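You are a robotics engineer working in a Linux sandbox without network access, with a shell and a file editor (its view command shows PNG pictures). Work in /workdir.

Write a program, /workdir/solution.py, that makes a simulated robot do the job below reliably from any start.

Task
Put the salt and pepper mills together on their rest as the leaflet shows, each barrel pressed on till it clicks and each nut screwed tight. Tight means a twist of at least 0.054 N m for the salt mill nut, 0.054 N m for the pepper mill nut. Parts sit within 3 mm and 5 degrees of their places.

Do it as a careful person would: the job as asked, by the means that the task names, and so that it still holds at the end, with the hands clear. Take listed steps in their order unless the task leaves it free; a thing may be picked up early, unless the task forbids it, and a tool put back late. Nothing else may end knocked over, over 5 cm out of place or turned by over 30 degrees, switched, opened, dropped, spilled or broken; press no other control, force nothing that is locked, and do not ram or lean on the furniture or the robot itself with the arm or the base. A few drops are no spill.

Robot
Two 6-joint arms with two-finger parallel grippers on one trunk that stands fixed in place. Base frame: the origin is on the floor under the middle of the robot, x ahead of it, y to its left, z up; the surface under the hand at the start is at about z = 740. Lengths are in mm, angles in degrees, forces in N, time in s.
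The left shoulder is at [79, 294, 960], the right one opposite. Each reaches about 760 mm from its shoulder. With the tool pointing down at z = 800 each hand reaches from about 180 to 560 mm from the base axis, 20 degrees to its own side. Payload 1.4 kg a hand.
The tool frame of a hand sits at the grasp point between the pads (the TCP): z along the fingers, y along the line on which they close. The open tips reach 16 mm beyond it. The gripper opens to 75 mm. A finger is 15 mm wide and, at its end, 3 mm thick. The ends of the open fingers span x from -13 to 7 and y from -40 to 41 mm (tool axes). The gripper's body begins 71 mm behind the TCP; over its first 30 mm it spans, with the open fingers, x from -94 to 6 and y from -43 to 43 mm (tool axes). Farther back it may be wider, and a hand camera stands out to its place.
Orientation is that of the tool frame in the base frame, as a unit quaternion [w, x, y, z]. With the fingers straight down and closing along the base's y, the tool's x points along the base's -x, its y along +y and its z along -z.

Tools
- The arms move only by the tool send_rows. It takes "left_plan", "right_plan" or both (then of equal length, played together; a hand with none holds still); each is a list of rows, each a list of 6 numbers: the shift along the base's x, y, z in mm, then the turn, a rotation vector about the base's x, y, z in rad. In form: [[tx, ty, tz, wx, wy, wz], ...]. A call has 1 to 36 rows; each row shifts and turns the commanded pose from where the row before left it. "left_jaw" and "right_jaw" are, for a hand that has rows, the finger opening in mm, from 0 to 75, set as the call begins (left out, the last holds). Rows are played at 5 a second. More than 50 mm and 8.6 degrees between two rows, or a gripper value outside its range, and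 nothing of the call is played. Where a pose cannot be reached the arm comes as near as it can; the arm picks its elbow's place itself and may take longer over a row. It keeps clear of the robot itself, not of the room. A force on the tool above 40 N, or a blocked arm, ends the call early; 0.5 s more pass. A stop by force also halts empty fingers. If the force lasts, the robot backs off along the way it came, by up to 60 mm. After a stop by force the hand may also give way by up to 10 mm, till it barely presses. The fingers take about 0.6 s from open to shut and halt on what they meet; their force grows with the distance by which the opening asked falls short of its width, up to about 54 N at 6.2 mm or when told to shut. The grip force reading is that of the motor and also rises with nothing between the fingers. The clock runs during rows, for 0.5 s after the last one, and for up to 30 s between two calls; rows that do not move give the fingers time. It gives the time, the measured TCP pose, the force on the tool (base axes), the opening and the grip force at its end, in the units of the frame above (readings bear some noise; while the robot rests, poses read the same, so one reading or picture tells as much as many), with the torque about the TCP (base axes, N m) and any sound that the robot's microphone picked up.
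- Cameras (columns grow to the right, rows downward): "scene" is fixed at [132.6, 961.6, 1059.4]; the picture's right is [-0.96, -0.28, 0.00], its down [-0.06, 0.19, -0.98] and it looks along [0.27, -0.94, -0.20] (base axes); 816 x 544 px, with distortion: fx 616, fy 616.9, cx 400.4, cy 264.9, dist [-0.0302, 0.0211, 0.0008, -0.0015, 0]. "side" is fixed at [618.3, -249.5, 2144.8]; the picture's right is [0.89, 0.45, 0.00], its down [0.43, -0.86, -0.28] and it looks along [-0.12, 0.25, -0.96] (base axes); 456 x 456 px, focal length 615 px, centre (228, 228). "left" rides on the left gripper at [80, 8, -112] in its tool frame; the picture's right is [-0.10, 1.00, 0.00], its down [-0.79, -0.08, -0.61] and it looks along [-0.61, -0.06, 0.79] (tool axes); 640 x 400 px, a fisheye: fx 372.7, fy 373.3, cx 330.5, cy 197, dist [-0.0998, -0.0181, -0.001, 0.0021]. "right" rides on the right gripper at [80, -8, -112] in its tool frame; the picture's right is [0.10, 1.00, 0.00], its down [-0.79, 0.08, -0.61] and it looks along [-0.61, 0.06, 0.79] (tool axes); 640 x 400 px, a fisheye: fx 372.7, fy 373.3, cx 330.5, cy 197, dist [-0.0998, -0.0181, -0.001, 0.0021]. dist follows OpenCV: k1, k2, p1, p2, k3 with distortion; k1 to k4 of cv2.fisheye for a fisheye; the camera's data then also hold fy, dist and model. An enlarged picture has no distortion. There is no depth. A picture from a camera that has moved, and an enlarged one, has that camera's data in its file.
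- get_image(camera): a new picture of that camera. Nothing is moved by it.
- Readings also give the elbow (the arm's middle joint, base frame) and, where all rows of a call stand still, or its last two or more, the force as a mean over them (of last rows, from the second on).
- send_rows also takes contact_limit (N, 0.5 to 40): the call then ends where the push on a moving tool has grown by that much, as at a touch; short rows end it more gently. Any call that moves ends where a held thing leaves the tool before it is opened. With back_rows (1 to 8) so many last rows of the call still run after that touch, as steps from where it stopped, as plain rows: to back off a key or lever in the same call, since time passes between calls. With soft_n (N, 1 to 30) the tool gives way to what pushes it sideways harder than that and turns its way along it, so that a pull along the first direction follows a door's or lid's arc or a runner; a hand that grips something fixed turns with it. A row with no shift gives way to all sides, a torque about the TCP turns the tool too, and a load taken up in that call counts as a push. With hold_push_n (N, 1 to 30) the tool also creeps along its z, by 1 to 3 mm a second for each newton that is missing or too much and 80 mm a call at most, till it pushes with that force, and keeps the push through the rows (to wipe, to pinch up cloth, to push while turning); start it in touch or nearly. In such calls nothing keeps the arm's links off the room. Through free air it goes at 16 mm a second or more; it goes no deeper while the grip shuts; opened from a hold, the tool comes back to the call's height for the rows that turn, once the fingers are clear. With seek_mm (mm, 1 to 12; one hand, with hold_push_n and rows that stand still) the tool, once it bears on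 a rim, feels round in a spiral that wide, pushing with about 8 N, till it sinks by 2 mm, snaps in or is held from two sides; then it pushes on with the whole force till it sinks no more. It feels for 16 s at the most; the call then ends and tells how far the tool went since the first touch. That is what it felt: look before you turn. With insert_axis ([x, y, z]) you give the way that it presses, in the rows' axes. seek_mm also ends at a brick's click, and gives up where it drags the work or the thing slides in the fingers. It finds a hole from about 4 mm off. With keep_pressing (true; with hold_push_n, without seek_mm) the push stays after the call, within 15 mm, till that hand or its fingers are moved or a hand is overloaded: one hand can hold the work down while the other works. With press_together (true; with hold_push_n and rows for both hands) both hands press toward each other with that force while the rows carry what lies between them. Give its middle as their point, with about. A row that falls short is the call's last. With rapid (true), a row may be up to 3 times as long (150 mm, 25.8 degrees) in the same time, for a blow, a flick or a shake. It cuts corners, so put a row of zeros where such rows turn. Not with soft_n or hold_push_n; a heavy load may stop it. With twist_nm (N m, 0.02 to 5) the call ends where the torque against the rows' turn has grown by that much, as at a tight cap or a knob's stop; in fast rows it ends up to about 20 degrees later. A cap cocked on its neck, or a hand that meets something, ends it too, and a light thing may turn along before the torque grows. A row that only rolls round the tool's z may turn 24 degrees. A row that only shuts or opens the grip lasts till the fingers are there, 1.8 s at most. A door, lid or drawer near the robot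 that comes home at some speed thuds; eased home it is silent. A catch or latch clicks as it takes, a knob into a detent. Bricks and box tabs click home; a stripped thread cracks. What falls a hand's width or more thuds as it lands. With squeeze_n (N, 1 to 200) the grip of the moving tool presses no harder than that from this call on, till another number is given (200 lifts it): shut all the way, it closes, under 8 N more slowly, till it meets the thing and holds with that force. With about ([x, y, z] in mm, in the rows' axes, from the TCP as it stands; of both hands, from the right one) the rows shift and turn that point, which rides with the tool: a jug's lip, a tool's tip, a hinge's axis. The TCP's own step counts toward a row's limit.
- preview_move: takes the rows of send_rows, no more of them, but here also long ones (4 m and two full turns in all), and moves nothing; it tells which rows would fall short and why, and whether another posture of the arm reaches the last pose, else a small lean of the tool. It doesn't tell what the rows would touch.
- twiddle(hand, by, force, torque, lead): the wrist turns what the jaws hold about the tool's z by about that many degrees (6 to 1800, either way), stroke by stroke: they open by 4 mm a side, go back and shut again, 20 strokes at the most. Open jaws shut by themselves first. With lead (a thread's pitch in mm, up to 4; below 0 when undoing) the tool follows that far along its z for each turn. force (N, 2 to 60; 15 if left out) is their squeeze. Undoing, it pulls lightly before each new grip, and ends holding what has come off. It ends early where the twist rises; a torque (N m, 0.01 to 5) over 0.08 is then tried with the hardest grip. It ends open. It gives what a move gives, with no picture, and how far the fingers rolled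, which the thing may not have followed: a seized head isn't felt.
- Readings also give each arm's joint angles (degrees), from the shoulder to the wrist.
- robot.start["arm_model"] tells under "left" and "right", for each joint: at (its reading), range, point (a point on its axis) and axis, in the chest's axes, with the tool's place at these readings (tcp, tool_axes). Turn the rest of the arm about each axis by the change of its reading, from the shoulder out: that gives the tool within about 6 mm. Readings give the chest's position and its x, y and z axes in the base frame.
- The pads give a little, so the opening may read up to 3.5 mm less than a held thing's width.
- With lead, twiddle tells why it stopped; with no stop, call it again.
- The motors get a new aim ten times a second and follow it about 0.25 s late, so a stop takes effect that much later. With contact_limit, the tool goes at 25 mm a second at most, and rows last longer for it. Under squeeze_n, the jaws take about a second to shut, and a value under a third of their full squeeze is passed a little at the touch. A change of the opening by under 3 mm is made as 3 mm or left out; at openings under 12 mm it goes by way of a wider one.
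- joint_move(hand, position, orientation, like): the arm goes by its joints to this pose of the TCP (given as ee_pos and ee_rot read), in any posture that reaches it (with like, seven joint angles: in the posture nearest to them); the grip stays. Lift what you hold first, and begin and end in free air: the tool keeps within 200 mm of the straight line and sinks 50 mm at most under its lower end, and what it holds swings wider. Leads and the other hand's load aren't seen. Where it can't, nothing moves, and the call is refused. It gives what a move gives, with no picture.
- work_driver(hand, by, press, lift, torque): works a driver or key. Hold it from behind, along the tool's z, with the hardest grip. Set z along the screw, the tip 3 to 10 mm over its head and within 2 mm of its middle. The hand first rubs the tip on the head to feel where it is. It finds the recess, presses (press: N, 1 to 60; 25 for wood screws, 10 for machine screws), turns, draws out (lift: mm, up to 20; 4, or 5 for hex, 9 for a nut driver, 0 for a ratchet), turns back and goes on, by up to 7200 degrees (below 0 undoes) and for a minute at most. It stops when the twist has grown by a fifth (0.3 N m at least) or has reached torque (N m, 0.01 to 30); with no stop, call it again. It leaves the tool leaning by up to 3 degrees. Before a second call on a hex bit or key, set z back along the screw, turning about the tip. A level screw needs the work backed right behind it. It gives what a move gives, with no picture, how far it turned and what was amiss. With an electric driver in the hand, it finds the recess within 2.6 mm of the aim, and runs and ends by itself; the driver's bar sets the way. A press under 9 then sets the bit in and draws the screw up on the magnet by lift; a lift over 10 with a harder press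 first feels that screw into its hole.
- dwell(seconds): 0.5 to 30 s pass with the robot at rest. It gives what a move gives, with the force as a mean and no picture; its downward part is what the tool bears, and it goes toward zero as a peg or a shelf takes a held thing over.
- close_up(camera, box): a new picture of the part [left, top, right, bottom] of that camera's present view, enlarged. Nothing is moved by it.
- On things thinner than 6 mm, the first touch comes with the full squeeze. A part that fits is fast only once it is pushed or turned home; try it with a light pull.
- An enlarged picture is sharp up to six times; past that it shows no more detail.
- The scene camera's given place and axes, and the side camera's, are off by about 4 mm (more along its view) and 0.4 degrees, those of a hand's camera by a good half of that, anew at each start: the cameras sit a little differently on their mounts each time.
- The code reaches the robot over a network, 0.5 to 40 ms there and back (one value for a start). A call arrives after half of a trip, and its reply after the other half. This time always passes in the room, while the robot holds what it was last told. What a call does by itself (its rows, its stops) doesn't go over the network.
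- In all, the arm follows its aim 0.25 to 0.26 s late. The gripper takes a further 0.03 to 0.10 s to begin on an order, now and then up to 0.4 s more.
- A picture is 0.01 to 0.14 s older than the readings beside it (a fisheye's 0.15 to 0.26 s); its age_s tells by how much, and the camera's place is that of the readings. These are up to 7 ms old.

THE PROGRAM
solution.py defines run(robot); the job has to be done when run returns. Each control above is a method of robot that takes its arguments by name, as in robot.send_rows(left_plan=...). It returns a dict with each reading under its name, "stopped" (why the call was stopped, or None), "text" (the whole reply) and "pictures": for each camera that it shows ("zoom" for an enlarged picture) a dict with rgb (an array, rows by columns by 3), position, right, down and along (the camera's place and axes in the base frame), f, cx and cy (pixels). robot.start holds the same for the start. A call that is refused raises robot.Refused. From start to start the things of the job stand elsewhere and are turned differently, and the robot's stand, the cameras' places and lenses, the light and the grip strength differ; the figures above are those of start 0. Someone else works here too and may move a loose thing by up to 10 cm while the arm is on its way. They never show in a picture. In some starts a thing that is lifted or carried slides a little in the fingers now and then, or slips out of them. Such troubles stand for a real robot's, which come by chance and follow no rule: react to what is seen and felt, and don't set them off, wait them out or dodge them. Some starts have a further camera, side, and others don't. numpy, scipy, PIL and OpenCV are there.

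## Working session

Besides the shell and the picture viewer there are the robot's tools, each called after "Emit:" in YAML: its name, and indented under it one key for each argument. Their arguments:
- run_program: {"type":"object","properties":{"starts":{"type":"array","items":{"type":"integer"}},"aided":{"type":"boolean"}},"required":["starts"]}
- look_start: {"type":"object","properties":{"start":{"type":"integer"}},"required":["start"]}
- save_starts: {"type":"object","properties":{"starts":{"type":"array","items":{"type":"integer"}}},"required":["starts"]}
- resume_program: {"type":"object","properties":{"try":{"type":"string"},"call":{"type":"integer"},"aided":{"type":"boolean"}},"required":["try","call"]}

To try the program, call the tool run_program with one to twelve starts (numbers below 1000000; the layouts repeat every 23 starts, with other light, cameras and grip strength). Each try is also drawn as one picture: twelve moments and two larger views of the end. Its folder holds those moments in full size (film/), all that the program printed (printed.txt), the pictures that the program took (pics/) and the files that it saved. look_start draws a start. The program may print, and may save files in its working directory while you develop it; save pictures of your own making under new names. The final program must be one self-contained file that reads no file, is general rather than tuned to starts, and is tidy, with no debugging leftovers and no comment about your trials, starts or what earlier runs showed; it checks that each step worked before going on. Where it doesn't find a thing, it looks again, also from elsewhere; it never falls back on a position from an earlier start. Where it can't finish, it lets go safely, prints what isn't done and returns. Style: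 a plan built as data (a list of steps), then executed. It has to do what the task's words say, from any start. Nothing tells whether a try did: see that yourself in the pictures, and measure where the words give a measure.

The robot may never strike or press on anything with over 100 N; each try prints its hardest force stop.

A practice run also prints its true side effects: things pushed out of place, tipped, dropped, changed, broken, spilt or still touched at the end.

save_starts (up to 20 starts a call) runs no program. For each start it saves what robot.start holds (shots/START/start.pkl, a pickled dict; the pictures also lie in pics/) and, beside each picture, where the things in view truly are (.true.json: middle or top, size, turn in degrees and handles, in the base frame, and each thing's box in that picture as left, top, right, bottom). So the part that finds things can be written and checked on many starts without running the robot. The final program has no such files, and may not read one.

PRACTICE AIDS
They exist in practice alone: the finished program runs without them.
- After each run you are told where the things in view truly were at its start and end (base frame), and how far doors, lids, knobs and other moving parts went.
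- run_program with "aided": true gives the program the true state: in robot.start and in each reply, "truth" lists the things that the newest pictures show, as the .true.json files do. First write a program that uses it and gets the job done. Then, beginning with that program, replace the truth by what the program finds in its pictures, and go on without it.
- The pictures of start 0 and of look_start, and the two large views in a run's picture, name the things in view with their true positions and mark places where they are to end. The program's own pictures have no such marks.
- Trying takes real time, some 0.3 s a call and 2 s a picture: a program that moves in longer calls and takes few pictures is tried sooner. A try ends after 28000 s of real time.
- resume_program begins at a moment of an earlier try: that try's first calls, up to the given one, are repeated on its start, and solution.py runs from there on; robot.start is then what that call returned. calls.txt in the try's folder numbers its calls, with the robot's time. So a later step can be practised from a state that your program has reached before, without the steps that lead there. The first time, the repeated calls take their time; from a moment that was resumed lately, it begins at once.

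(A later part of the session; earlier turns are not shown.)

```bash
cd /workdir && wc -l m/*.py && cat m/a_geometry.py m/b_shapes.py
```

```text
   210 m/a_geometry.py
   289 m/b_shapes.py
   234 m/c_vision.py
   182 m/d_belief.py
   195 m/e_arm.py
   323 m/f_scene.py
   383 m/g_planner.py
   775 m/h_job.py
  2591 total
"""Put the salt and pepper mills together on their rest.

The hand cameras find the parts by fitting edge models to enlarged pictures. The same fits calibrate
the soft arms as they work. The job is a list of steps; each is planned, done and then checked by eye.
Lengths are in mm, forces in N and angles in rad unless a name says otherwise.
"""
import itertools
import re
from collections import Counter, namedtuple
from contextlib import contextmanager, suppress

import cv2
import numpy as np
from scipy.linalg import block_diag
from scipy.ndimage import gaussian_filter1d
from scipy.spatial import ConvexHull, cKDTree
from scipy.spatial.distance import cdist
from scipy.spatial.transform import Rotation

DEG = np.pi / 180
TABLE = 740.0
UP = np.array([0.0, 0.0, 1.0])


class Trouble(Exception):
    """A move or a check did not come out as planned."""


class NoPath(Trouble):
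    """An arm has no free way to a pose, and has not moved."""


class Slip(Trouble):
    """A move was ended because the fingers lost their hold."""


class Hopeless(Exception):
    """Trying again would not help."""


# ---------------------------------------------------------------- rigid motions

def unit(v):
    return v / (np.linalg.norm(v, axis=-1, keepdims=True) + 1e-12)


def wrap(angle, period=2 * np.pi):
    return (angle + period / 2) % period - period / 2


def spin(axis, angle):
    """Poses that turn about a coordinate axis, one for each angle."""
    angle = np.asarray(angle, float)
    i, j = (axis + 1) % 3, (axis + 2) % 3
    out = np.zeros(angle.shape + (4, 4))
    out[..., axis, axis] = out[..., 3, 3] = 1
    out[..., i, i] = out[..., j, j] = np.cos(angle)
    out[..., j, i] = np.sin(angle)
    out[..., i, j] = -np.sin(angle)
    return out


def shift(x=0.0, y=0.0, z=0.0):
    """Poses that shift, one for each set of distances."""
    x, y, z = np.broadcast_arrays(x, y, z)
    out = np.zeros(x.shape + (4, 4)) + np.eye(4)
    out[..., 0, 3], out[..., 1, 3], out[..., 2, 3] = x, y, z
    return out


def pose(position, rotation):
    out = np.eye(4)
    out[:3, :3], out[:3, 3] = rotation, position
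    return out


def inverse(T):
    out = np.array(T)
    out[..., :3, :3] = np.swapaxes(T[..., :3, :3], -1, -2)
    out[..., :3, 3] = -np.einsum('...ji,...j->...i', T[..., :3, :3], T[..., :3, 3])
    return out


def carry(T, points):
    """The points as moved by each pose."""
    return points @ np.swapaxes(T[..., :3, :3], -1, -2) + T[..., None, :3, 3]


def from_twist(x):
    return pose(x[:3], cv2.Rodrigues(np.array(x[3:], float))[0])


def to_twist(T):
    return np.r_[T[:3, 3], Rotation.from_matrix(T[:3, :3]).as_rotvec()]


def adjoint(T):
    """Takes a small twist from the frame T to the frame that T is given in."""
    out = np.zeros((6, 6))
    out[:3, :3] = out[3:, 3:] = T[:3, :3]
    out[:3, 3:] = np.cross(T[:3, 3], T[:3, :3].T).T
    return out


def between(A, B, part):
    """The pose that lies this part of the way from A to B."""
    return A @ from_twist(to_twist(inverse(A) @ B) * part)


def aligned(T, axis):
    """T, turned about its origin by the least angle that puts its z along the axis."""
    turn = np.cross(T[:3, 2], axis)
    turn = unit(turn) * np.arctan2(np.linalg.norm(turn), T[:3, 2] @ axis)
    return pose(T[:3, 3], cv2.Rodrigues(turn)[0] @ T[:3, :3])


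def swung(centre, angle):
    """The motions that turn things about the upright line through the centre, one for each angle."""
    return shift(*centre) @ spin(2, angle) @ shift(*-centre)


def tilt(T):
    return np.arccos(np.clip(T[2, 2], -1, 1))


def heading(T):
    return np.arctan2(T[1, 0], T[0, 0])


def tool_turn(yaw, pitch):
    """The tool pointing down, then leant by pitch toward the direction yaw."""
    return spin(2, yaw) @ spin(1, np.pi - pitch)


# ---------------------------------------------------------------- the arms' build

SIDES = {'left': -1, 'right': 1}
JOINT_LOW = np.array([-148, -88, 2, -88, 2, -118]) * DEG
JOINT_HIGH = np.array([173, 118, 175, 88, 178, 118]) * DEG
STIFFNESS = np.array([80, 80, 80, 11, 10, 10]) * 1000.0
UPPER_ARM, FOREARM, WRIST, HAND = 264.0, np.array([-60.0, 0, 245]), 74.0, np.array([44.0, 0, 166.5])
MASSES = (0, 1.47, 1.0, 0.47, 0.4, 0.6)


def shoulder(side):
    return np.array([60.0, -300.0 * SIDES[side], 960.0])


def links(side, q):
    """The frames of the six joints and of the tool, for each set of joint angles."""
    m = SIDES[side]
    frames = [shift(*shoulder(side)) @ spin(2, m * q[..., 0])]
    frames.append(frames[-1] @ shift(x=20) @ spin(1, q[..., 1]))
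    frames.append(frames[-1] @ shift(z=UPPER_ARM) @ spin(1, q[..., 2]))
    frames.append(frames[-1] @ shift(*FOREARM) @ spin(1, q[..., 3]))
    frames.append(frames[-1] @ shift(z=WRIST) @ spin(0, m * (q[..., 4] - np.pi / 2)))
    frames.append(frames[-1] @ spin(2, m * q[..., 5]))
    frames.append(frames[-1] @ shift(*HAND))
    return frames


def forward(side, q):
    return links(side, q)[-1]


def joint_twists(side, q):
    """One column for each joint: the twist, in base axes about the origin, that a turn of it gives."""
    m = SIDES[side]
    frames = links(side, q)
    axes = np.array([s * F[:3, k] for F, k, s in zip(frames, (2, 1, 1, 1, 0, 2), (m, 1, 1, 1, m, m))])
    return np.r_[np.cross([F[:3, 3] for F in frames[:6]], axes).T, axes.T]


def jacobian(side, q):
    """One column for each joint: the shift of the TCP and the turn of the tool, in base axes."""
    return adjoint(shift(*-forward(side, q)[:3, 3])) @ joint_twists(side, q)


def rises(side, q, point):
    """How fast each joint raises a point of the hand."""
    return (adjoint(shift(*-carry(forward(side, q), point[None])[0])) @ joint_twists(side, q))[2]


def gravity_torques(side, q):
    at = [F[:3, 3] for F in links(side, q)]
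    centres = [at[0], (at[1] + at[2]) / 2, (at[2] + at[3]) / 2, 0.3 * at[3] + 0.7 * at[4], at[4],
               carry(forward(side, q), np.array([[-38.0, 0, -100]]))[0]]
    twists = joint_twists(side, q)
    rise = twists[2] + np.cross(twists[3:].T[None], np.array(centres)[:, None])[..., 2]
    return -9.81e-3 * (np.tril(rise) * np.array(MASSES)[:, None]).sum(0)


def joints_for(side, T):
    """Joint angles for each tool pose, and the room that they leave: below 0 it is out of reach."""
    m = SIDES[side]
    wrist = T[..., :3, 3] - T[..., :3, :3] @ HAND - shoulder(side)
    swing = np.arctan2(wrist[..., 1], wrist[..., 0])
    L = spin(2, -swing) @ T
    nod = np.arctan2(L[..., 0, 2], L[..., 2, 2]) % (2 * np.pi)
    out = np.hypot(wrist[..., 0], wrist[..., 1]) - 20 - WRIST * np.sin(nod)
    high = wrist[..., 2] - WRIST * np.cos(nod)
    length = np.linalg.norm(FOREARM)
    cosine = (out ** 2 + high ** 2 - UPPER_ARM ** 2 - length ** 2) / (2 * UPPER_ARM * length)
    bend = np.arccos(np.clip(cosine, -1, 1))
    q2 = np.arctan2(out, high) - np.arctan2(length * np.sin(bend), UPPER_ARM + length * np.cos(bend))
    q3 = bend + np.arctan2(-FOREARM[0], FOREARM[2])
    q = np.stack([m * swing, q2, q3, nod - q2 - q3, np.pi / 2 - m * np.arcsin(np.clip(L[..., 1, 2], -1, 1)),
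                  m * np.arctan2(L[..., 1, 0], L[..., 1, 1])], -1)
    room = np.minimum(q - JOINT_LOW, JOINT_HIGH - q).min(-1)
    return q, np.minimum(room, np.where(cosine < 1, 0.6 * (bend - 6 * DEG), -1))
from a_geometry import *


# ---------------------------------------------------------------- shapes of the things

Edges = namedtuple('Edges', 'points tangents')


def pick_edges(edges, chosen):
    return Edges(edges.points[chosen], edges.tangents[chosen])


def join_edges(parts):
    return Edges(*(np.concatenate(field) for field in zip(*parts)))


def moved_edges(T, edges):
    return Edges(carry(T, edges.points), edges.tangents @ np.swapaxes(T[..., :3, :3], -1, -2))


def polyline(corners, step=1.0):
    """Edge samples along straight lines from corner to corner."""
    parts = []
    for a, b in itertools.pairwise(np.array(corners, float)):
        count = max(1, round(np.linalg.norm(b - a) / step))
        parts.append(Edges(a + (b - a) * ((np.arange(count) + 0.5) / count)[:, None], np.tile(unit(b - a), (count, 1))))
    return join_edges(parts)


def arc(centre, radius, step, start=0.0, sweep=2 * np.pi):
    count = max(3, round(radius * sweep / step))
    a = start + sweep * (np.arange(count) + 0.5) / count
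    return Edges(centre + radius * np.c_[np.cos(a), np.sin(a), 0 * a], np.c_[-np.sin(a), np.cos(a), 0 * a])


def grid(*axes):
    return np.stack(np.meshgrid(*axes, indexing='ij'), -1).reshape(-1, len(axes))


def box_corners(low, high):
    return grid(*zip(low, high)).astype(float)


def box_edges(low, high, eye, step=1.0):
    """The edges of a box that border on a face turned to the eye."""
    parts = []
    for a, b in itertools.combinations(box_corners(low, high), 2):
        shared = a == b
        if shared.sum() == 2 and (shared & np.where(a == low, eye < a, eye > a)).any():
            parts.append(polyline([a, b], step))
    return join_edges(parts)


def evened(edges, eye, centre, step):
    """One sample at the most for each small cell of the view from the eye."""
    cells = np.round(unit(edges.points - eye) * np.linalg.norm(eye - centre) / step) @ [1, 4e3, 16e6]
    return pick_edges(edges, np.sort(np.unique(cells, return_index=True)[1]))


class Hull:
    """The convex hull of some corners."""

    def __init__(self, corners):
        self.corners = np.array(corners, float)
        self.planes = np.unique(np.round(ConvexHull(corners).equations, 4), axis=0)

    def distance(self, points):
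        return (points @ self.planes[:, :3].T + self.planes[:, 3]).max(-1)

    def hides(self, eye, points, grow=-0.1):
        slope = (points - eye) @ self.planes[:, :3].T
        slope[np.abs(slope) < 1e-9] = 1e-9
        cut = (grow - self.planes[:, :3] @ eye - self.planes[:, 3]) / slope
        return np.where(slope < 0, cut, 0).max(1) < np.where(slope > 0, cut, 1).min(1).clip(None, 1)


class Block(Hull):
    """A box with the lines that mark it out in a picture; they repeat every period round its z."""
    round = False
    key_period = None

    def __init__(self, low, high, lines, period):
        super().__init__(box_corners(low, high))
        self.lines, self.period = join_edges(lines), period
        self.centre, self.restings = self.corners.mean(0), [np.eye(4)]
        self.skin = grid(*(np.linspace(a, b, round((b - a) / 10) + 1) for a, b in zip(low[:2], high[:2])), high[2:])

    def edges(self, eye, key=None):
        return self.lines


class Lathe:
    """A turned part, given by its section as (radius, height) corners, counter-clockwise.

    It can lie at rest with its axis at each of the tilts, in degrees.
    A keyed part also has features that repeat every key_period round its axis; key(eye) gives their edges.
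    The bands (radius, bottom, top) are the cylinders that the hand has to keep clear of.
    """
    round = True

    def __init__(self, section, tilts, key=None, key_period=None, bands=None):
        self.section = np.array(section, float)
        self.key, self.key_period = key, key_period
        self.radius, self.height = self.section.max(0)
        self.bands = bands or [(self.radius, 0, self.height)]
        self.corners = box_corners((-self.radius, -self.radius, 0), (self.radius, self.radius, self.height))
        self.centre = self.corners.mean(0)
        self.sides = np.roll(self.section, -1, 0) - self.section
        self.normals = unit(self.sides[:, ::-1] * [1, -1])
        self.sharp = (self.normals * np.roll(self.normals, 1, 0)).sum(1) < 0.85
        self.step = min(1.3, self.radius / 12)
        self.side_of, self.part_of = self._spread(np.linalg.norm(self.sides, axis=1) / self.step)
        self.corner_of, turn = self._spread(self.section[:, 0] * 2 * np.pi / self.step)
        self.angle_of = 2 * np.pi * turn
        self.solid = np.zeros((int(self.height * 10) + 21, int(self.radius * 10) + 11), np.uint8)
        cv2.fillPoly(self.solid, [np.round((self.section + [0, 1]) * 10).astype(np.int32)], 1)
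        self.solid = cv2.erode(self.solid, np.ones((3, 3), np.uint8))
        self.skin = np.concatenate([arc((0, 0, z), radius, 9).points for radius, bottom, top in self.bands
                                    for z in np.linspace(bottom, top, int((top - bottom) / 9) + 2)])
        self.restings = [self._resting(angle * DEG) for angle in tilts]

    def _resting(self, angle):
        lowest = ((self.section - [0, self.height / 2]) @ [-np.sin(angle), np.cos(angle)]).min()
        return shift(z=-lowest) @ spin(1, angle) @ shift(*-self.centre)

    @staticmethod
    def _spread(counts):
        counts = np.ceil(counts).astype(int)
        return np.repeat(np.arange(len(counts)), counts), np.concatenate([(np.arange(n) + 0.5) / max(n, 1) for n in counts])

    def hides(self, eye, points):
        ray = unit(eye - points)
        a = np.maximum((ray[:, :2] ** 2).sum(1), 1e-6)
        b = (ray[:, :2] * points[:, :2]).sum(1) / a
        half = np.sqrt(np.maximum(b ** 2 - ((points[:, :2] ** 2).sum(1) - self.radius ** 2) / a, 0))
        ends = np.sort((np.array([0, self.height]) - points[:, 2:]) / (ray[:, 2:] + 1e-9), axis=1)
        first, last = np.maximum(np.maximum(-b - half, ends[:, 0]), 0.5), np.minimum(-b + half, ends[:, 1])
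        X = points[:, None] + ray[:, None] * (first[:, None] + (last - first)[:, None] * np.linspace(0, 1, 24) ** 1.5)[..., None]
        rows = np.clip(X[..., 2] * 10 + 10.5, 0, self.solid.shape[0] - 1).astype(int)
        columns = np.minimum(np.hypot(X[..., 0], X[..., 1]) * 10 + 0.5, self.solid.shape[1] - 1).astype(int)
        return (last > first) & self.solid[rows, columns].any(1)

    def turned_edges(self, eye):
        """The outline and the creases of the turned body, hidden or not."""
        out, bearing = np.hypot(eye[0], eye[1]), np.arctan2(eye[1], eye[0])
        at = self.section[self.side_of] + self.sides[self.side_of] * self.part_of[:, None]
        normal = self.normals[self.side_of]
        cosine = (at[:, 0] * normal[:, 0] - normal[:, 1] * (eye[2] - at[:, 1])) / (normal[:, 0] * out + 1e-9)
        grazed = (np.abs(cosine) < 1) & (normal[:, 0] > 0)
        along = unit(self.sides[self.side_of[grazed]])
        parts = []
        for sign in (1, -1):
            a = bearing + sign * np.arccos(cosine[grazed])
            parts.append(Edges(*(np.c_[v[:, 0] * np.cos(a), v[:, 0] * np.sin(a), v[:, 1]] for v in (at[grazed], along))))
        at = self.section[self.corner_of]
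        to_eye = np.c_[out * np.cos(self.angle_of - bearing) - at[:, 0], eye[2] - at[:, 1]]
        after, before = ((to_eye * self.normals[self.corner_of - k]).sum(1) > 0 for k in (0, 1))
        shown = (after != before) | (self.sharp[self.corner_of] & after)
        at, a = at[shown], self.angle_of[shown]
        parts.append(Edges(np.c_[at[:, 0] * np.cos(a), at[:, 0] * np.sin(a), at[:, 1]], np.c_[-np.sin(a), np.cos(a), 0 * a]))
        return join_edges(parts)

    def edges(self, eye, key=None):
        edges = self.turned_edges(eye)
        return evened(pick_edges(edges, ~self.hides(eye, edges.points)), eye, self.centre, self.step)

    def wall(self, eye):
        """Samples on the outer wall of the lowest band where it is turned to the eye, and how squarely it faces it."""
        at = self.section[self.side_of] + self.sides[self.side_of] * self.part_of[:, None]
        normal, (_, bottom, top) = self.normals[self.side_of], self.bands[0]
        chosen = (normal[:, 0] > 0.9) & (np.abs(at[:, 1] - (bottom + top) / 2) < 0.36 * (top - bottom))
        facing = unit([np.hypot(*eye[:2]), eye[2]] - at[chosen].mean(0)) @ normal[chosen].mean(0)
        arcs = [arc((0, 0, z), radius, radius / 5, np.arctan2(eye[1], eye[0]) - 0.9, 1.8) for radius, z in at[chosen]]
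        return join_edges(arcs), max(facing, 0)

    def key_edges(self, eye, angle):
        turns = spin(2, angle + np.arange(0, 2 * np.pi - 0.01, self.key_period))
        return join_edges([moved_edges(T, self.key(self, eye @ T[:3, :3])) for T in turns])

    def distance(self, points):
        out, best = np.hypot(points[..., 0], points[..., 1]), np.inf
        for radius, bottom, top in self.bands:
            a, b = out - radius, np.maximum(bottom - points[..., 2], points[..., 2] - top)
            best = np.minimum(best, np.hypot(np.maximum(a, 0), np.maximum(b, 0)) + np.minimum(np.maximum(a, b), 0))
        return best


class Shaft(Lathe):
    """The shaft: turned at both ends, with a square bar between them."""

    def edges(self, eye, key=None):
        edges = super().edges(eye)
        if key is None:
            return edges
        z = edges.points[:, 2]
        return join_edges([pick_edges(edges, (z < BAR_BOTTOM - 0.1) | (z > BAR_TOP + 0.1)), self.key_edges(eye, key)])


def slot_edges(shape, eye):
    """The walls of a slot in the foot's spigot, and the side of the bridge below it."""
    parts = [polyline([(BRIDGE, -10, BRIDGE_TOP), (BRIDGE, 10, BRIDGE_TOP)], 1.0)]
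    for y in (-SLOT / 2, SLOT / 2):
        parts.append(polyline([(18, y, 28), (21.3, y, 28)], 0.4))
        if eye[1] * y < y * y:
            parts.append(polyline([(17, y, 20), (22.3, y, 20)], 0.8))
        for x in (17, 22.3):
            if eye[1] * y < y * y or (eye[0] > x) == (x > 20):
                parts.append(polyline([(x, y, 20), (x, y, 27)], 0.8))
    edges = join_edges(parts)
    return pick_edges(edges, ~shape.hides(eye, edges.points + 6 * unit(eye - edges.points)))


def lug_edges(shape, eye):
    """The edges of a lug, but for those that cannot be told from the ring's outline."""
    edges = box_edges((16.9, -LUG / 2, LUG_BOTTOM), (LUG_OUT, LUG / 2, LUG_TOP), eye, 0.5)
    off_axis = np.abs(np.cross(unit((edges.points - eye) * [1, 1, 0]), edges.points)[:, 2])
    return pick_edges(edges, ~shape.hides(eye, edges.points) & (np.abs(off_axis - shape.radius) > 1.4))


def square_hole_edges(shape, eye):
    return polyline([(SQUARE / 2, -SQUARE / 2, 36), (SQUARE / 2, SQUARE / 2, 36)], 0.4)


def bar_edges(shape, eye):
    a = BAR / 2
    edges = join_edges([polyline([(a, a, BAR_BOTTOM), (a, a, BAR_TOP)], 1.1), polyline([(a, -a, BAR_TOP), (a, a, BAR_TOP)], 1.1)])
    return pick_edges(edges, np.full(len(edges.points), eye[0] > a or eye[1] > a))


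def rounded_rectangle(a, b, z, radius):
    lines = []
    for k, (x, y) in enumerate(((1, 1), (-1, 1), (-1, -1), (1, -1))):
        lines.append(arc((x * (a - radius), y * (b - radius), z), radius, 2.0, k * np.pi / 2, np.pi / 2))
        ends = [(x * a, radius - b, z), (x * a, b - radius, z)] if x == y else [(radius - a, y * b, z), (a - radius, y * b, z)]
        lines.append(polyline(ends, 2.0))
    return lines


def rest_lines():
    """The rest's outline, its two recesses and the dot beside each."""
    circles = [arc((x + dx, y, 20), radius, 2.0) for x in (-50, 50) for dx, y, radius in ((0, 9.5, 28.15), (-28, -36, 8))]
    return rounded_rectangle(100, 52, 20, 12.4) + circles


def finger_lines():
    """The outline of the open fingertips as the hand's camera sees it."""
    corners = (((5.2, 37.5, 12.7), (-6.6, 37.5, 11.7), (-27.1, 37.5, -15.7)),
               ((5.55, 40.23, 13.5), (5.9, 41.83, 3.3), (6.5, 44.37, -13.7)), ((5.2, 37.7, 12.7), (5.2, 38.9, 12.7)))
    return [polyline(np.array(line) * (1, sign, 1), step) for sign in (-1, 1) for line, step in zip(corners, (1, 1, 0.2))]


SLOT, LUG, LUG_BOTTOM, LUG_TOP, LUG_OUT, SQUARE = 6.8, 5.8, 5.2, 11.3, 21.5, 6.4
BRIDGE, BRIDGE_TOP, BAR, BAR_BOTTOM, BAR_TOP = 8.6, 4.0, 5.85, 25.5, 138.0
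SHAPES = {
    'rest': Block((-100, -52, 0), (100, 52, 20), rest_lines(), 2 * np.pi),
    'holder': Block((-62, -26, 0), (62, 26, 18), rounded_rectangle(62, 26, 18, 5), np.pi),
    'fingers': Block((-28, -45, -16), (7, 45, 16), finger_lines(), 2 * np.pi),
    'foot': Lathe([(3.2, 0), (26.2, 0), (27, 0.8), (27, 20), (22.5, 20), (22.5, 27), (21.5, 28), (18.25, 28), (17.25, 27),
                   (17.25, 16), (13, 16), (13, 4), (4.3, 4), (3.2, 3)], (0, 90, 180), slot_edges, np.pi, [(27, 0, 20), (22.5, 20, 28)]),
    'shaft': Shaft([(0, 0), (2.2, 0), (3, 0.8), (3, 3.6), (11.4, 3.6), (11.4, 8), (6.35, BAR_BOTTOM), (3.6, BAR_BOTTOM), (3.6, BAR_TOP),
                    (2.4, BAR_TOP), (2.4, 149.3), (1.7, 150), (0, 150)], (0, 93.5), bar_edges, np.pi / 2, [(11.4, 4, 26), (4.2, 0, 150)]),
    'ring': Lathe([(13, 0), (16.2, 0), (17, 0.8), (17, 22), (10.5, 22), (10.5, 14), (12.3, 0.8)], (0, 90, 180), lug_edges, np.pi,
                  [(17, 0, 22), (LUG_OUT, LUG_BOTTOM, LUG_TOP)]),
    'sleeve': Lathe([(5.5, 0), (7.5, 0), (7.5, 22), (5.5, 22), (4.5, 21), (4.5, 1)], (0, 90)),
    'barrel': Lathe([(23.8, 0), (27, 0), (27, 12), (25.8, 20), (24, 28), (22.9, 36), (22.2, 44), (22.05, 52), (22.5, 60),
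                     (23.4, 68), (24.8, 76), (25.5, 81), (25, 84), (16, 84), (16, 60), (17.3, 10), (23.8, 10)], (0, 91.2, 180),
                    bands=[(27, 0, 24), (24, 24, 72), (25.5, 72, 84)]),
    'collar': Lathe([(6, 0), (14.2, 0), (15, 0.8), (15, 7), (21, 7), (21, 10), (12, 10), (12, 18), (11, 19), (4.5, 19),
                     (4.5, 1.5)], (0, 90, 180), bands=[(21, 0, 10), (12, 10, 19)]),
    'head': Lathe([(0, 0), (24, 0), (25.2, 3), (25.7, 7), (25.9, 12), (26, 17), (25.35, 22), (23.9, 26), (21.55, 29),
                   (18.8, 32), (11, 34.7), (6, 35.7), (0, 36)], (0, 92, 110, 180), square_hole_edges, np.pi / 2),
    'nut': Lathe([(0, 4), (4.1, 0), (7.3, 0), (7.3, 3), (9.8, 5), (9.8, 15), (7, 18), (0, 18)], (0, 82, 180)),
}

# How each part is handled. seat: its height over the floor of the recess. entries: the heights above the seat at which
# it enters another thing closely. slides: the height at which it may be let go. sits: the height under which it is then seen
# to be on. grips: the heights on the part at which it is taken from its top and from its bottom. width: its width there.
Handling = namedtuple('Handling', 'seat entries slides sits grips width')
PARTS = {
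    'foot': Handling(0, [(7, 'rest')], 3, 2.4, (17.5, 6), 54),
    'shaft': Handling(0.7, [(12, 'foot')], 2.5, 2.4, (72, 72), 6),
    'ring': Handling(16, [(12, 'foot')], 4.3, 2.4, (20.5, 2), 34),
    'sleeve': Handling(27.5, [(124, 'shaft')], 35, 2.4, (15, 7), 15),
    'barrel': Handling(20, [(8, 'foot')], 9.5, 9.5, (46, 46), 46),
    'collar': Handling(97, [(54, 'shaft'), (7, 'barrel')], 3.5, 2.4, (20, -1.5), 28),
    'head': Handling(107, [(44, 'shaft')], 5, 2.4, (14, 12), 52),
    'nut': Handling(143, [(8, 'head')], 5.9, 7.3, (12, 8), 19.6),
}
HOVER, RECESS, SHAFT_TIP = 40, 7, 151
```

```bash
cd /workdir && cat m/c_vision.py
```

```text
from b_shapes import *


# ---------------------------------------------------------------- pictures and model fitting

FINGER_HULLS = [Hull([(x, y, z) for x, z, thick in outline for y in (0, thick)]) for outline in (
    ((5.5, 15, 2.8), (-6.5, 14, 2.8), (6.5, -14, 7), (-27, -14, 5)),
    ((6.5, -14, 7), (-27, -14, 5), (6, -55, 24), (6, -71, 24), (-70, -58, 20), (-70, -71, 24)))]
PALM_HULL = Hull(box_corners((-94, -45, -101), (6, 45, -70)))
Fit = namedtuple('Fit', 'pose support points surprise information pull')


def hand_hides(eye, points, opening, grow):
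    """Which points the hand hides from the eye, all in tool axes."""
    hidden = PALM_HULL.hides(eye, points, grow)
    for mirror, hull in itertools.product(([1, 1, 1], [1, -1, 1]), FINGER_HULLS):
        hidden |= hull.hides(eye * mirror - [0, opening / 2, 0], points * mirror - [0, opening / 2, 0], grow)
    return hidden


def thinned(edges, count):
    return pick_edges(edges, np.linspace(0, len(edges.points) - 1, count).astype(int))


def sample(image, pixels):
    flat = pixels.reshape(-1, 2).astype(np.float32)
    grid = np.resize(flat, (len(flat) // 1024 + 1, 1024, 2))
    values = cv2.remap(image, grid, None, cv2.INTER_LINEAR, borderMode=cv2.BORDER_REPLICATE)
    return values.reshape(-1, image.shape[2])[:len(flat)].reshape(pixels.shape[:-1] + (-1,))


class View:
    """An enlarged picture, with its edges as a field of doubled angles at several scales."""

    def __init__(self, picture):
        self.rgb = picture['rgb']
        self.f, self.centre = picture['f'], np.array([picture['cx'], picture['cy']]) - 0.5
        self.size = np.array(self.rgb.shape[1::-1])
        self.image = cv2.GaussianBlur((self.rgb.astype(np.float32) / 255 + 0.01) ** 0.7, (0, 0), 0.8)
        gx, gy = (cv2.Sobel(self.image, -1, *order, scale=1 / 8) for order in ((1, 0), (0, 1)))
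        doubled = np.dstack([(gx * gx - gy * gy).sum(2), 2 * (gx * gy).sum(2)])
        power = np.hypot(doubled[..., 0], doubled[..., 1])
        self.floor = max(0.009, 3.5 * np.sqrt(np.percentile(power[::4, ::4], 35)))
        self.contrast = np.sqrt(power)
        crest = cv2.Canny((gx * 8000).astype(np.int16), (gy * 8000).astype(np.int16), 16, 16, L2gradient=True) > 0
        self.fields = {'crest': doubled * (crest / (power + self.floor ** 2))[..., None].astype(np.float32)}

    def field(self, level):
        if level not in self.fields:
            pooled = cv2.resize(self.fields['crest'], None, fx=0.5 ** level, fy=0.5 ** level, interpolation=cv2.INTER_AREA)
            pooled = cv2.GaussianBlur(pooled, (0, 0), 0.9) * np.float32(2.4 * 2 ** level)
            self.fields[level] = pooled / np.maximum(np.hypot(pooled[..., :1], pooled[..., 1:]), 1)
        return self.fields[level]

    def project(self, points):
        return points[..., :2] / np.maximum(points[..., 2:], 1) * self.f + self.centre

    def rays(self, pixels):
        return np.concatenate([(pixels - self.centre) / self.f, np.ones(pixels.shape[:-1] + (1,))], -1)

    def holds(self, pixels, margin=4):
        return ((pixels > margin) & (pixels < self.size - 1 - margin)).all(-1)

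    def agreement(self, edges, level):
        """How well the picture bears out each edge sample (camera axes), from 0 to 1, and its pixel."""
        P, T = edges
        pixels = self.project(P)
        tx, ty = T[..., 0] * P[..., 2] - P[..., 0] * T[..., 2], T[..., 1] * P[..., 2] - P[..., 1] * T[..., 2]
        seen = sample(self.field(level), (pixels + 0.5) * 0.5 ** level - 0.5)
        along = np.maximum((seen[..., 0] * (ty * ty - tx * tx) - seen[..., 1] * 2 * tx * ty) / (tx * tx + ty * ty + 1e-9), 0)
        return along ** 2 / (np.hypot(seen[..., 0], seen[..., 1]) + 1e-3), pixels

    def relief(self, edges):
        """How much a short piece round each edge sample stands out, from 0 to 1, and its stroke in the picture."""
        piece = self.project(edges.points[..., None, :] + edges.tangents[..., None, :] * np.linspace(-0.9, 0.9, 4)[:, None])
        stroke = piece[..., -1, :] - piece[..., 0, :]
        a, b = (sample(self.image, piece + unit(stroke)[..., None, ::-1] * [side, -side]).mean(-2) for side in (1.3, -1.3))
        contrast = np.linalg.norm(a - b, axis=-1) / (np.linalg.norm(a + b, axis=-1) / 2 + 0.3)
        return contrast / (contrast + 0.08), stroke

    def match(self, edges, reach):
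        """The nearest edge across each sample: its weight, its offset in pixels, and the sample's plane."""
        P, T = edges
        pixels, plane = self.project(P), unit(np.cross(T, P))
        normal = unit(plane[:, :2])
        tangent = normal[:, ::-1] * [1, -1]
        offsets = np.arange(-int(reach) - 3, int(reach) + 4)
        strip = sample(self.image, pixels[:, None, None] + offsets[:, None, None] * normal[:, None, None]
                       + np.array([-1.5, 0, 1.5])[:, None] * tangent[:, None, None])
        across = ((strip[:, 2:] - strip[:, :-2]).mean(2) ** 2).sum(-1) / 4
        along = ((strip[:, 1:-1, 2] - strip[:, 1:-1, 0]) ** 2).sum(-1) / 9
        quality = across / (across + self.floor ** 2 + 6 * along)
        slope = np.sqrt(across)
        peak = (slope[:, 1:-1] >= slope[:, :-2]) & (slope[:, 1:-1] > slope[:, 2:])
        merit = peak * quality[:, 1:-1] * slope[:, 1:-1] ** 0.3 * np.exp(-0.5 * (offsets[2:-2] / (0.6 * reach)) ** 2)
        i, j = np.arange(len(P)), merit.argmax(1)
        a, b, c = slope[i, j], slope[i, j + 1], slope[i, j + 2]
        offset = offsets[j + 2] + np.clip(0.5 * (a - c) / np.minimum(a - 2 * b + c, -1e-9), -0.5, 0.5)
        return (merit[i, j] > 0) * quality[i, j + 1] * self.holds(pixels), offset, plane


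def normal_motion(view, T, edges, plane):
    """Pixels that each edge sample (in the thing's axes) moves across itself for a twist of the thing."""
    pixels_a_mm = view.f / carry(T, edges.points)[:, 2] / np.linalg.norm(plane[:, :2], axis=1)
    own = plane @ T[:3, :3]
    return np.c_[own, np.cross(edges.points, own)] * pixels_a_mm[:, None]


def twisted(T, twists):
    out = shift(*twists[:, :3].T)
    out[:, :3, :3] = Rotation.from_rotvec(twists[:, 3:]).as_matrix()
    return T @ out


def best_apart(places, scores, gap, count):
    """Indices of the best scores whose places keep at least the gap between them."""
    chosen, free = [], np.ones(len(scores), bool)
    while free.any() and len(chosen) < count:
        chosen.append(np.where(free, scores, -np.inf).argmax())
        free &= np.abs(places - places[chosen[-1]]).max(1) > gap
    return chosen


def search(view, T, root, edges):
    """Likely poses within a Gaussian prior about T; the columns of root are its axes."""
    seen = moved_edges(T, edges)
    motion = normal_motion(view, T, edges, unit(np.cross(seen.tangents, seen.points))) @ root
    _, spread, axes = np.linalg.svd(motion / np.sqrt(len(motion)), full_matrices=False)
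    spread, basis = np.maximum(spread, 1e-3), root @ axes.T
    level = 1
    while level < 5 and np.prod(2 * np.floor(3.5 * spread / 2 ** level) + 1) > 4000:
        level += 1
    places, reach = np.zeros((1, 6)), 3.5 * spread
    for level in range(level, 0, -1):
        steps = np.minimum(np.floor(reach / 2 ** level), 20)
        places = (places[:, None] + grid(*(np.arange(-n, n + 1) * 2 ** level for n in steps))).reshape(-1, 6)
        odds = ((places / spread) ** 2).sum(1)
        places, odds = places[odds < 20], odds[odds < 20]
        agreement, pixels = view.agreement(moved_edges(twisted(T, places / spread @ basis.T), thinned(edges, 100)), level)
        scores = (agreement * view.holds(pixels)).mean(1) - 0.008 * odds
        places = places[best_apart(places, scores, 1.5 * 2 ** level, 5 if level > 1 else 3)]
        reach = np.minimum(3.5 * spread, 2 ** (level - 1))
    return twisted(T, places / spread @ basis.T)


def refine(view, T, prior, root, edges_at):
    """Gauss-Newton on the edges from the pose T, held to the Gaussian prior."""
    for step, reach in enumerate((4, 4, 3, 2.5, 2, 2)):
        if step in (0, 3):
            edges = edges_at(T)
        if len(edges.points) < 12:
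            return None
        weight, offset, plane = view.match(moved_edges(T, edges), reach)
        motion = normal_motion(view, T, edges, plane)
        support = (weight / (1 + (offset / 1.2) ** 4)).mean()
        weight = weight / (1 + (2.5 * offset / reach) ** 2) ** 2 / 0.7 ** 2
        information = motion.T @ (motion * weight[:, None])
        off = to_twist(inverse(prior) @ T)
        pull = motion.T @ (weight * offset) + information @ off
        sigmas = np.linalg.solve(root.T @ information @ root + np.eye(6), root.T @ pull)
        T = prior @ from_twist(root @ sigmas)
    return Fit(T, support, edges.points, sigmas @ sigmas, information, pull)


def fit(view, prior, covariance, edges_at):
    """The best pose of a thing in camera axes, given a prior and its visible edges for any pose."""
    values, vectors = np.linalg.eigh(covariance)
    root = vectors * np.sqrt(np.maximum(values, 1e-12))
    edges = edges_at(prior)
    if len(edges.points) < 12:
        return None
    fits = [refine(view, T, prior, root, edges_at) for T in search(view, prior, root, edges)]
    return max(filter(None, fits), key=lambda found: found.support - 0.008 * found.surprise, default=None)


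class Template:
    """A shape's edges from every direction, to try many poses at once."""

    def __init__(self, shape):
        self.shape = shape
        angles = np.arange(0, 181, 5) * DEG if shape.round else [0.0]
        views = [thinned(shape.edges(shape.centre + 400 * np.array([np.sin(a), 0, np.cos(a)])), 120) for a in angles]
        self.edges = Edges(*(np.array(field, np.float32) for field in zip(*views)))

    def scores(self, view, open_view, poses, level, every):
        """The mean agreement for each pose in camera axes; what the picture cannot show counts a little."""
        which = np.zeros(len(poses), int)
        if self.shape.round:
            eye = unit(inverse(poses)[:, :3, 3] - self.shape.centre)
            which = np.round(np.arccos(eye[:, 2]) / (5 * DEG)).astype(int)
            poses = poses @ spin(2, np.arctan2(eye[:, 1], eye[:, 0]))
        edges = Edges(*(field[:, every // 2::every][which] for field in self.edges))
        agreement, pixels = view.agreement(moved_edges(poses.astype(np.float32), edges), level)
        cells = np.clip(pixels / 8, 0, np.array(open_view.shape[::-1]) - 1).astype(int)
        return np.where(view.holds(pixels) & open_view[cells[..., 1], cells[..., 0]], agreement, 0.15).mean(1)


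def detect(view, camera, open_view, template, resting, spots, floor, count):
    """The best (score, pose) for a shape that lies on the table as resting says.

    spots(step) gives the places to try and floor(places) their heights; open_view marks the 8 px cells that show the table.
    """
    shape, from_base = template.shape, inverse(camera)
    size = np.ptp(shape.corners, axis=0)
    period = shape.period if not shape.round else 2 * np.pi * (abs(resting[2, 2]) < 0.5)
    anywhere = spots(20)
    if not len(anywhere):
        return []
    pixels_a_mm = view.f / np.percentile(carry(from_base, np.c_[anywhere, np.full(len(anywhere), TABLE)])[:, 2], 30)
    level = int(np.clip(np.log2(pixels_a_mm * np.sort(size)[1] / 6), 1, 4))
    step = 1.2 * 2 ** level / pixels_a_mm
    turns = max(1, round(period * size.max() / 2.5 / step))
    turn_step = period / turns
    places = spots(step)
    places = np.c_[np.repeat(places, turns, 0), np.tile(np.arange(turns) * turn_step, len(places))]

    def poses(at):
        return shift(at[:, 0], at[:, 1], floor(at)) @ spin(2, at[:, 2]) @ resting

    def rate(at, level, every):
        return np.concatenate([template.scores(view, open_view, from_base @ poses(part), level, every)
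                               for part in np.array_split(at, len(at) // 8000 + 1)])

    if not len(places):
        return []
    places = places[np.argsort(-rate(places, level, 6))[:1500]]
    places = places[best_apart(places / [step, step, turn_step + 1e-9], rate(places, level, 2), 1.5, 6 * count)]
    around = grid([-1, 0, 1], [-1, 0, 1], [-1, 0, 1] if period else [0])
    for _ in range(level + 1):
        step, turn_step, level = step / 2, turn_step / 2, max(level - 1, 1)
        trials = places[:, None] + around * [step, step, turn_step]
        scores = rate(trials.reshape(-1, 3), level, 1).reshape(len(places), -1)
        places, scores = trials[np.arange(len(places)), scores.argmax(1)], scores.max(1)
    return [(scores[i], poses(places)[i]) for i in best_apart(places[:, :2], scores, size.min() / 2, count)]
```

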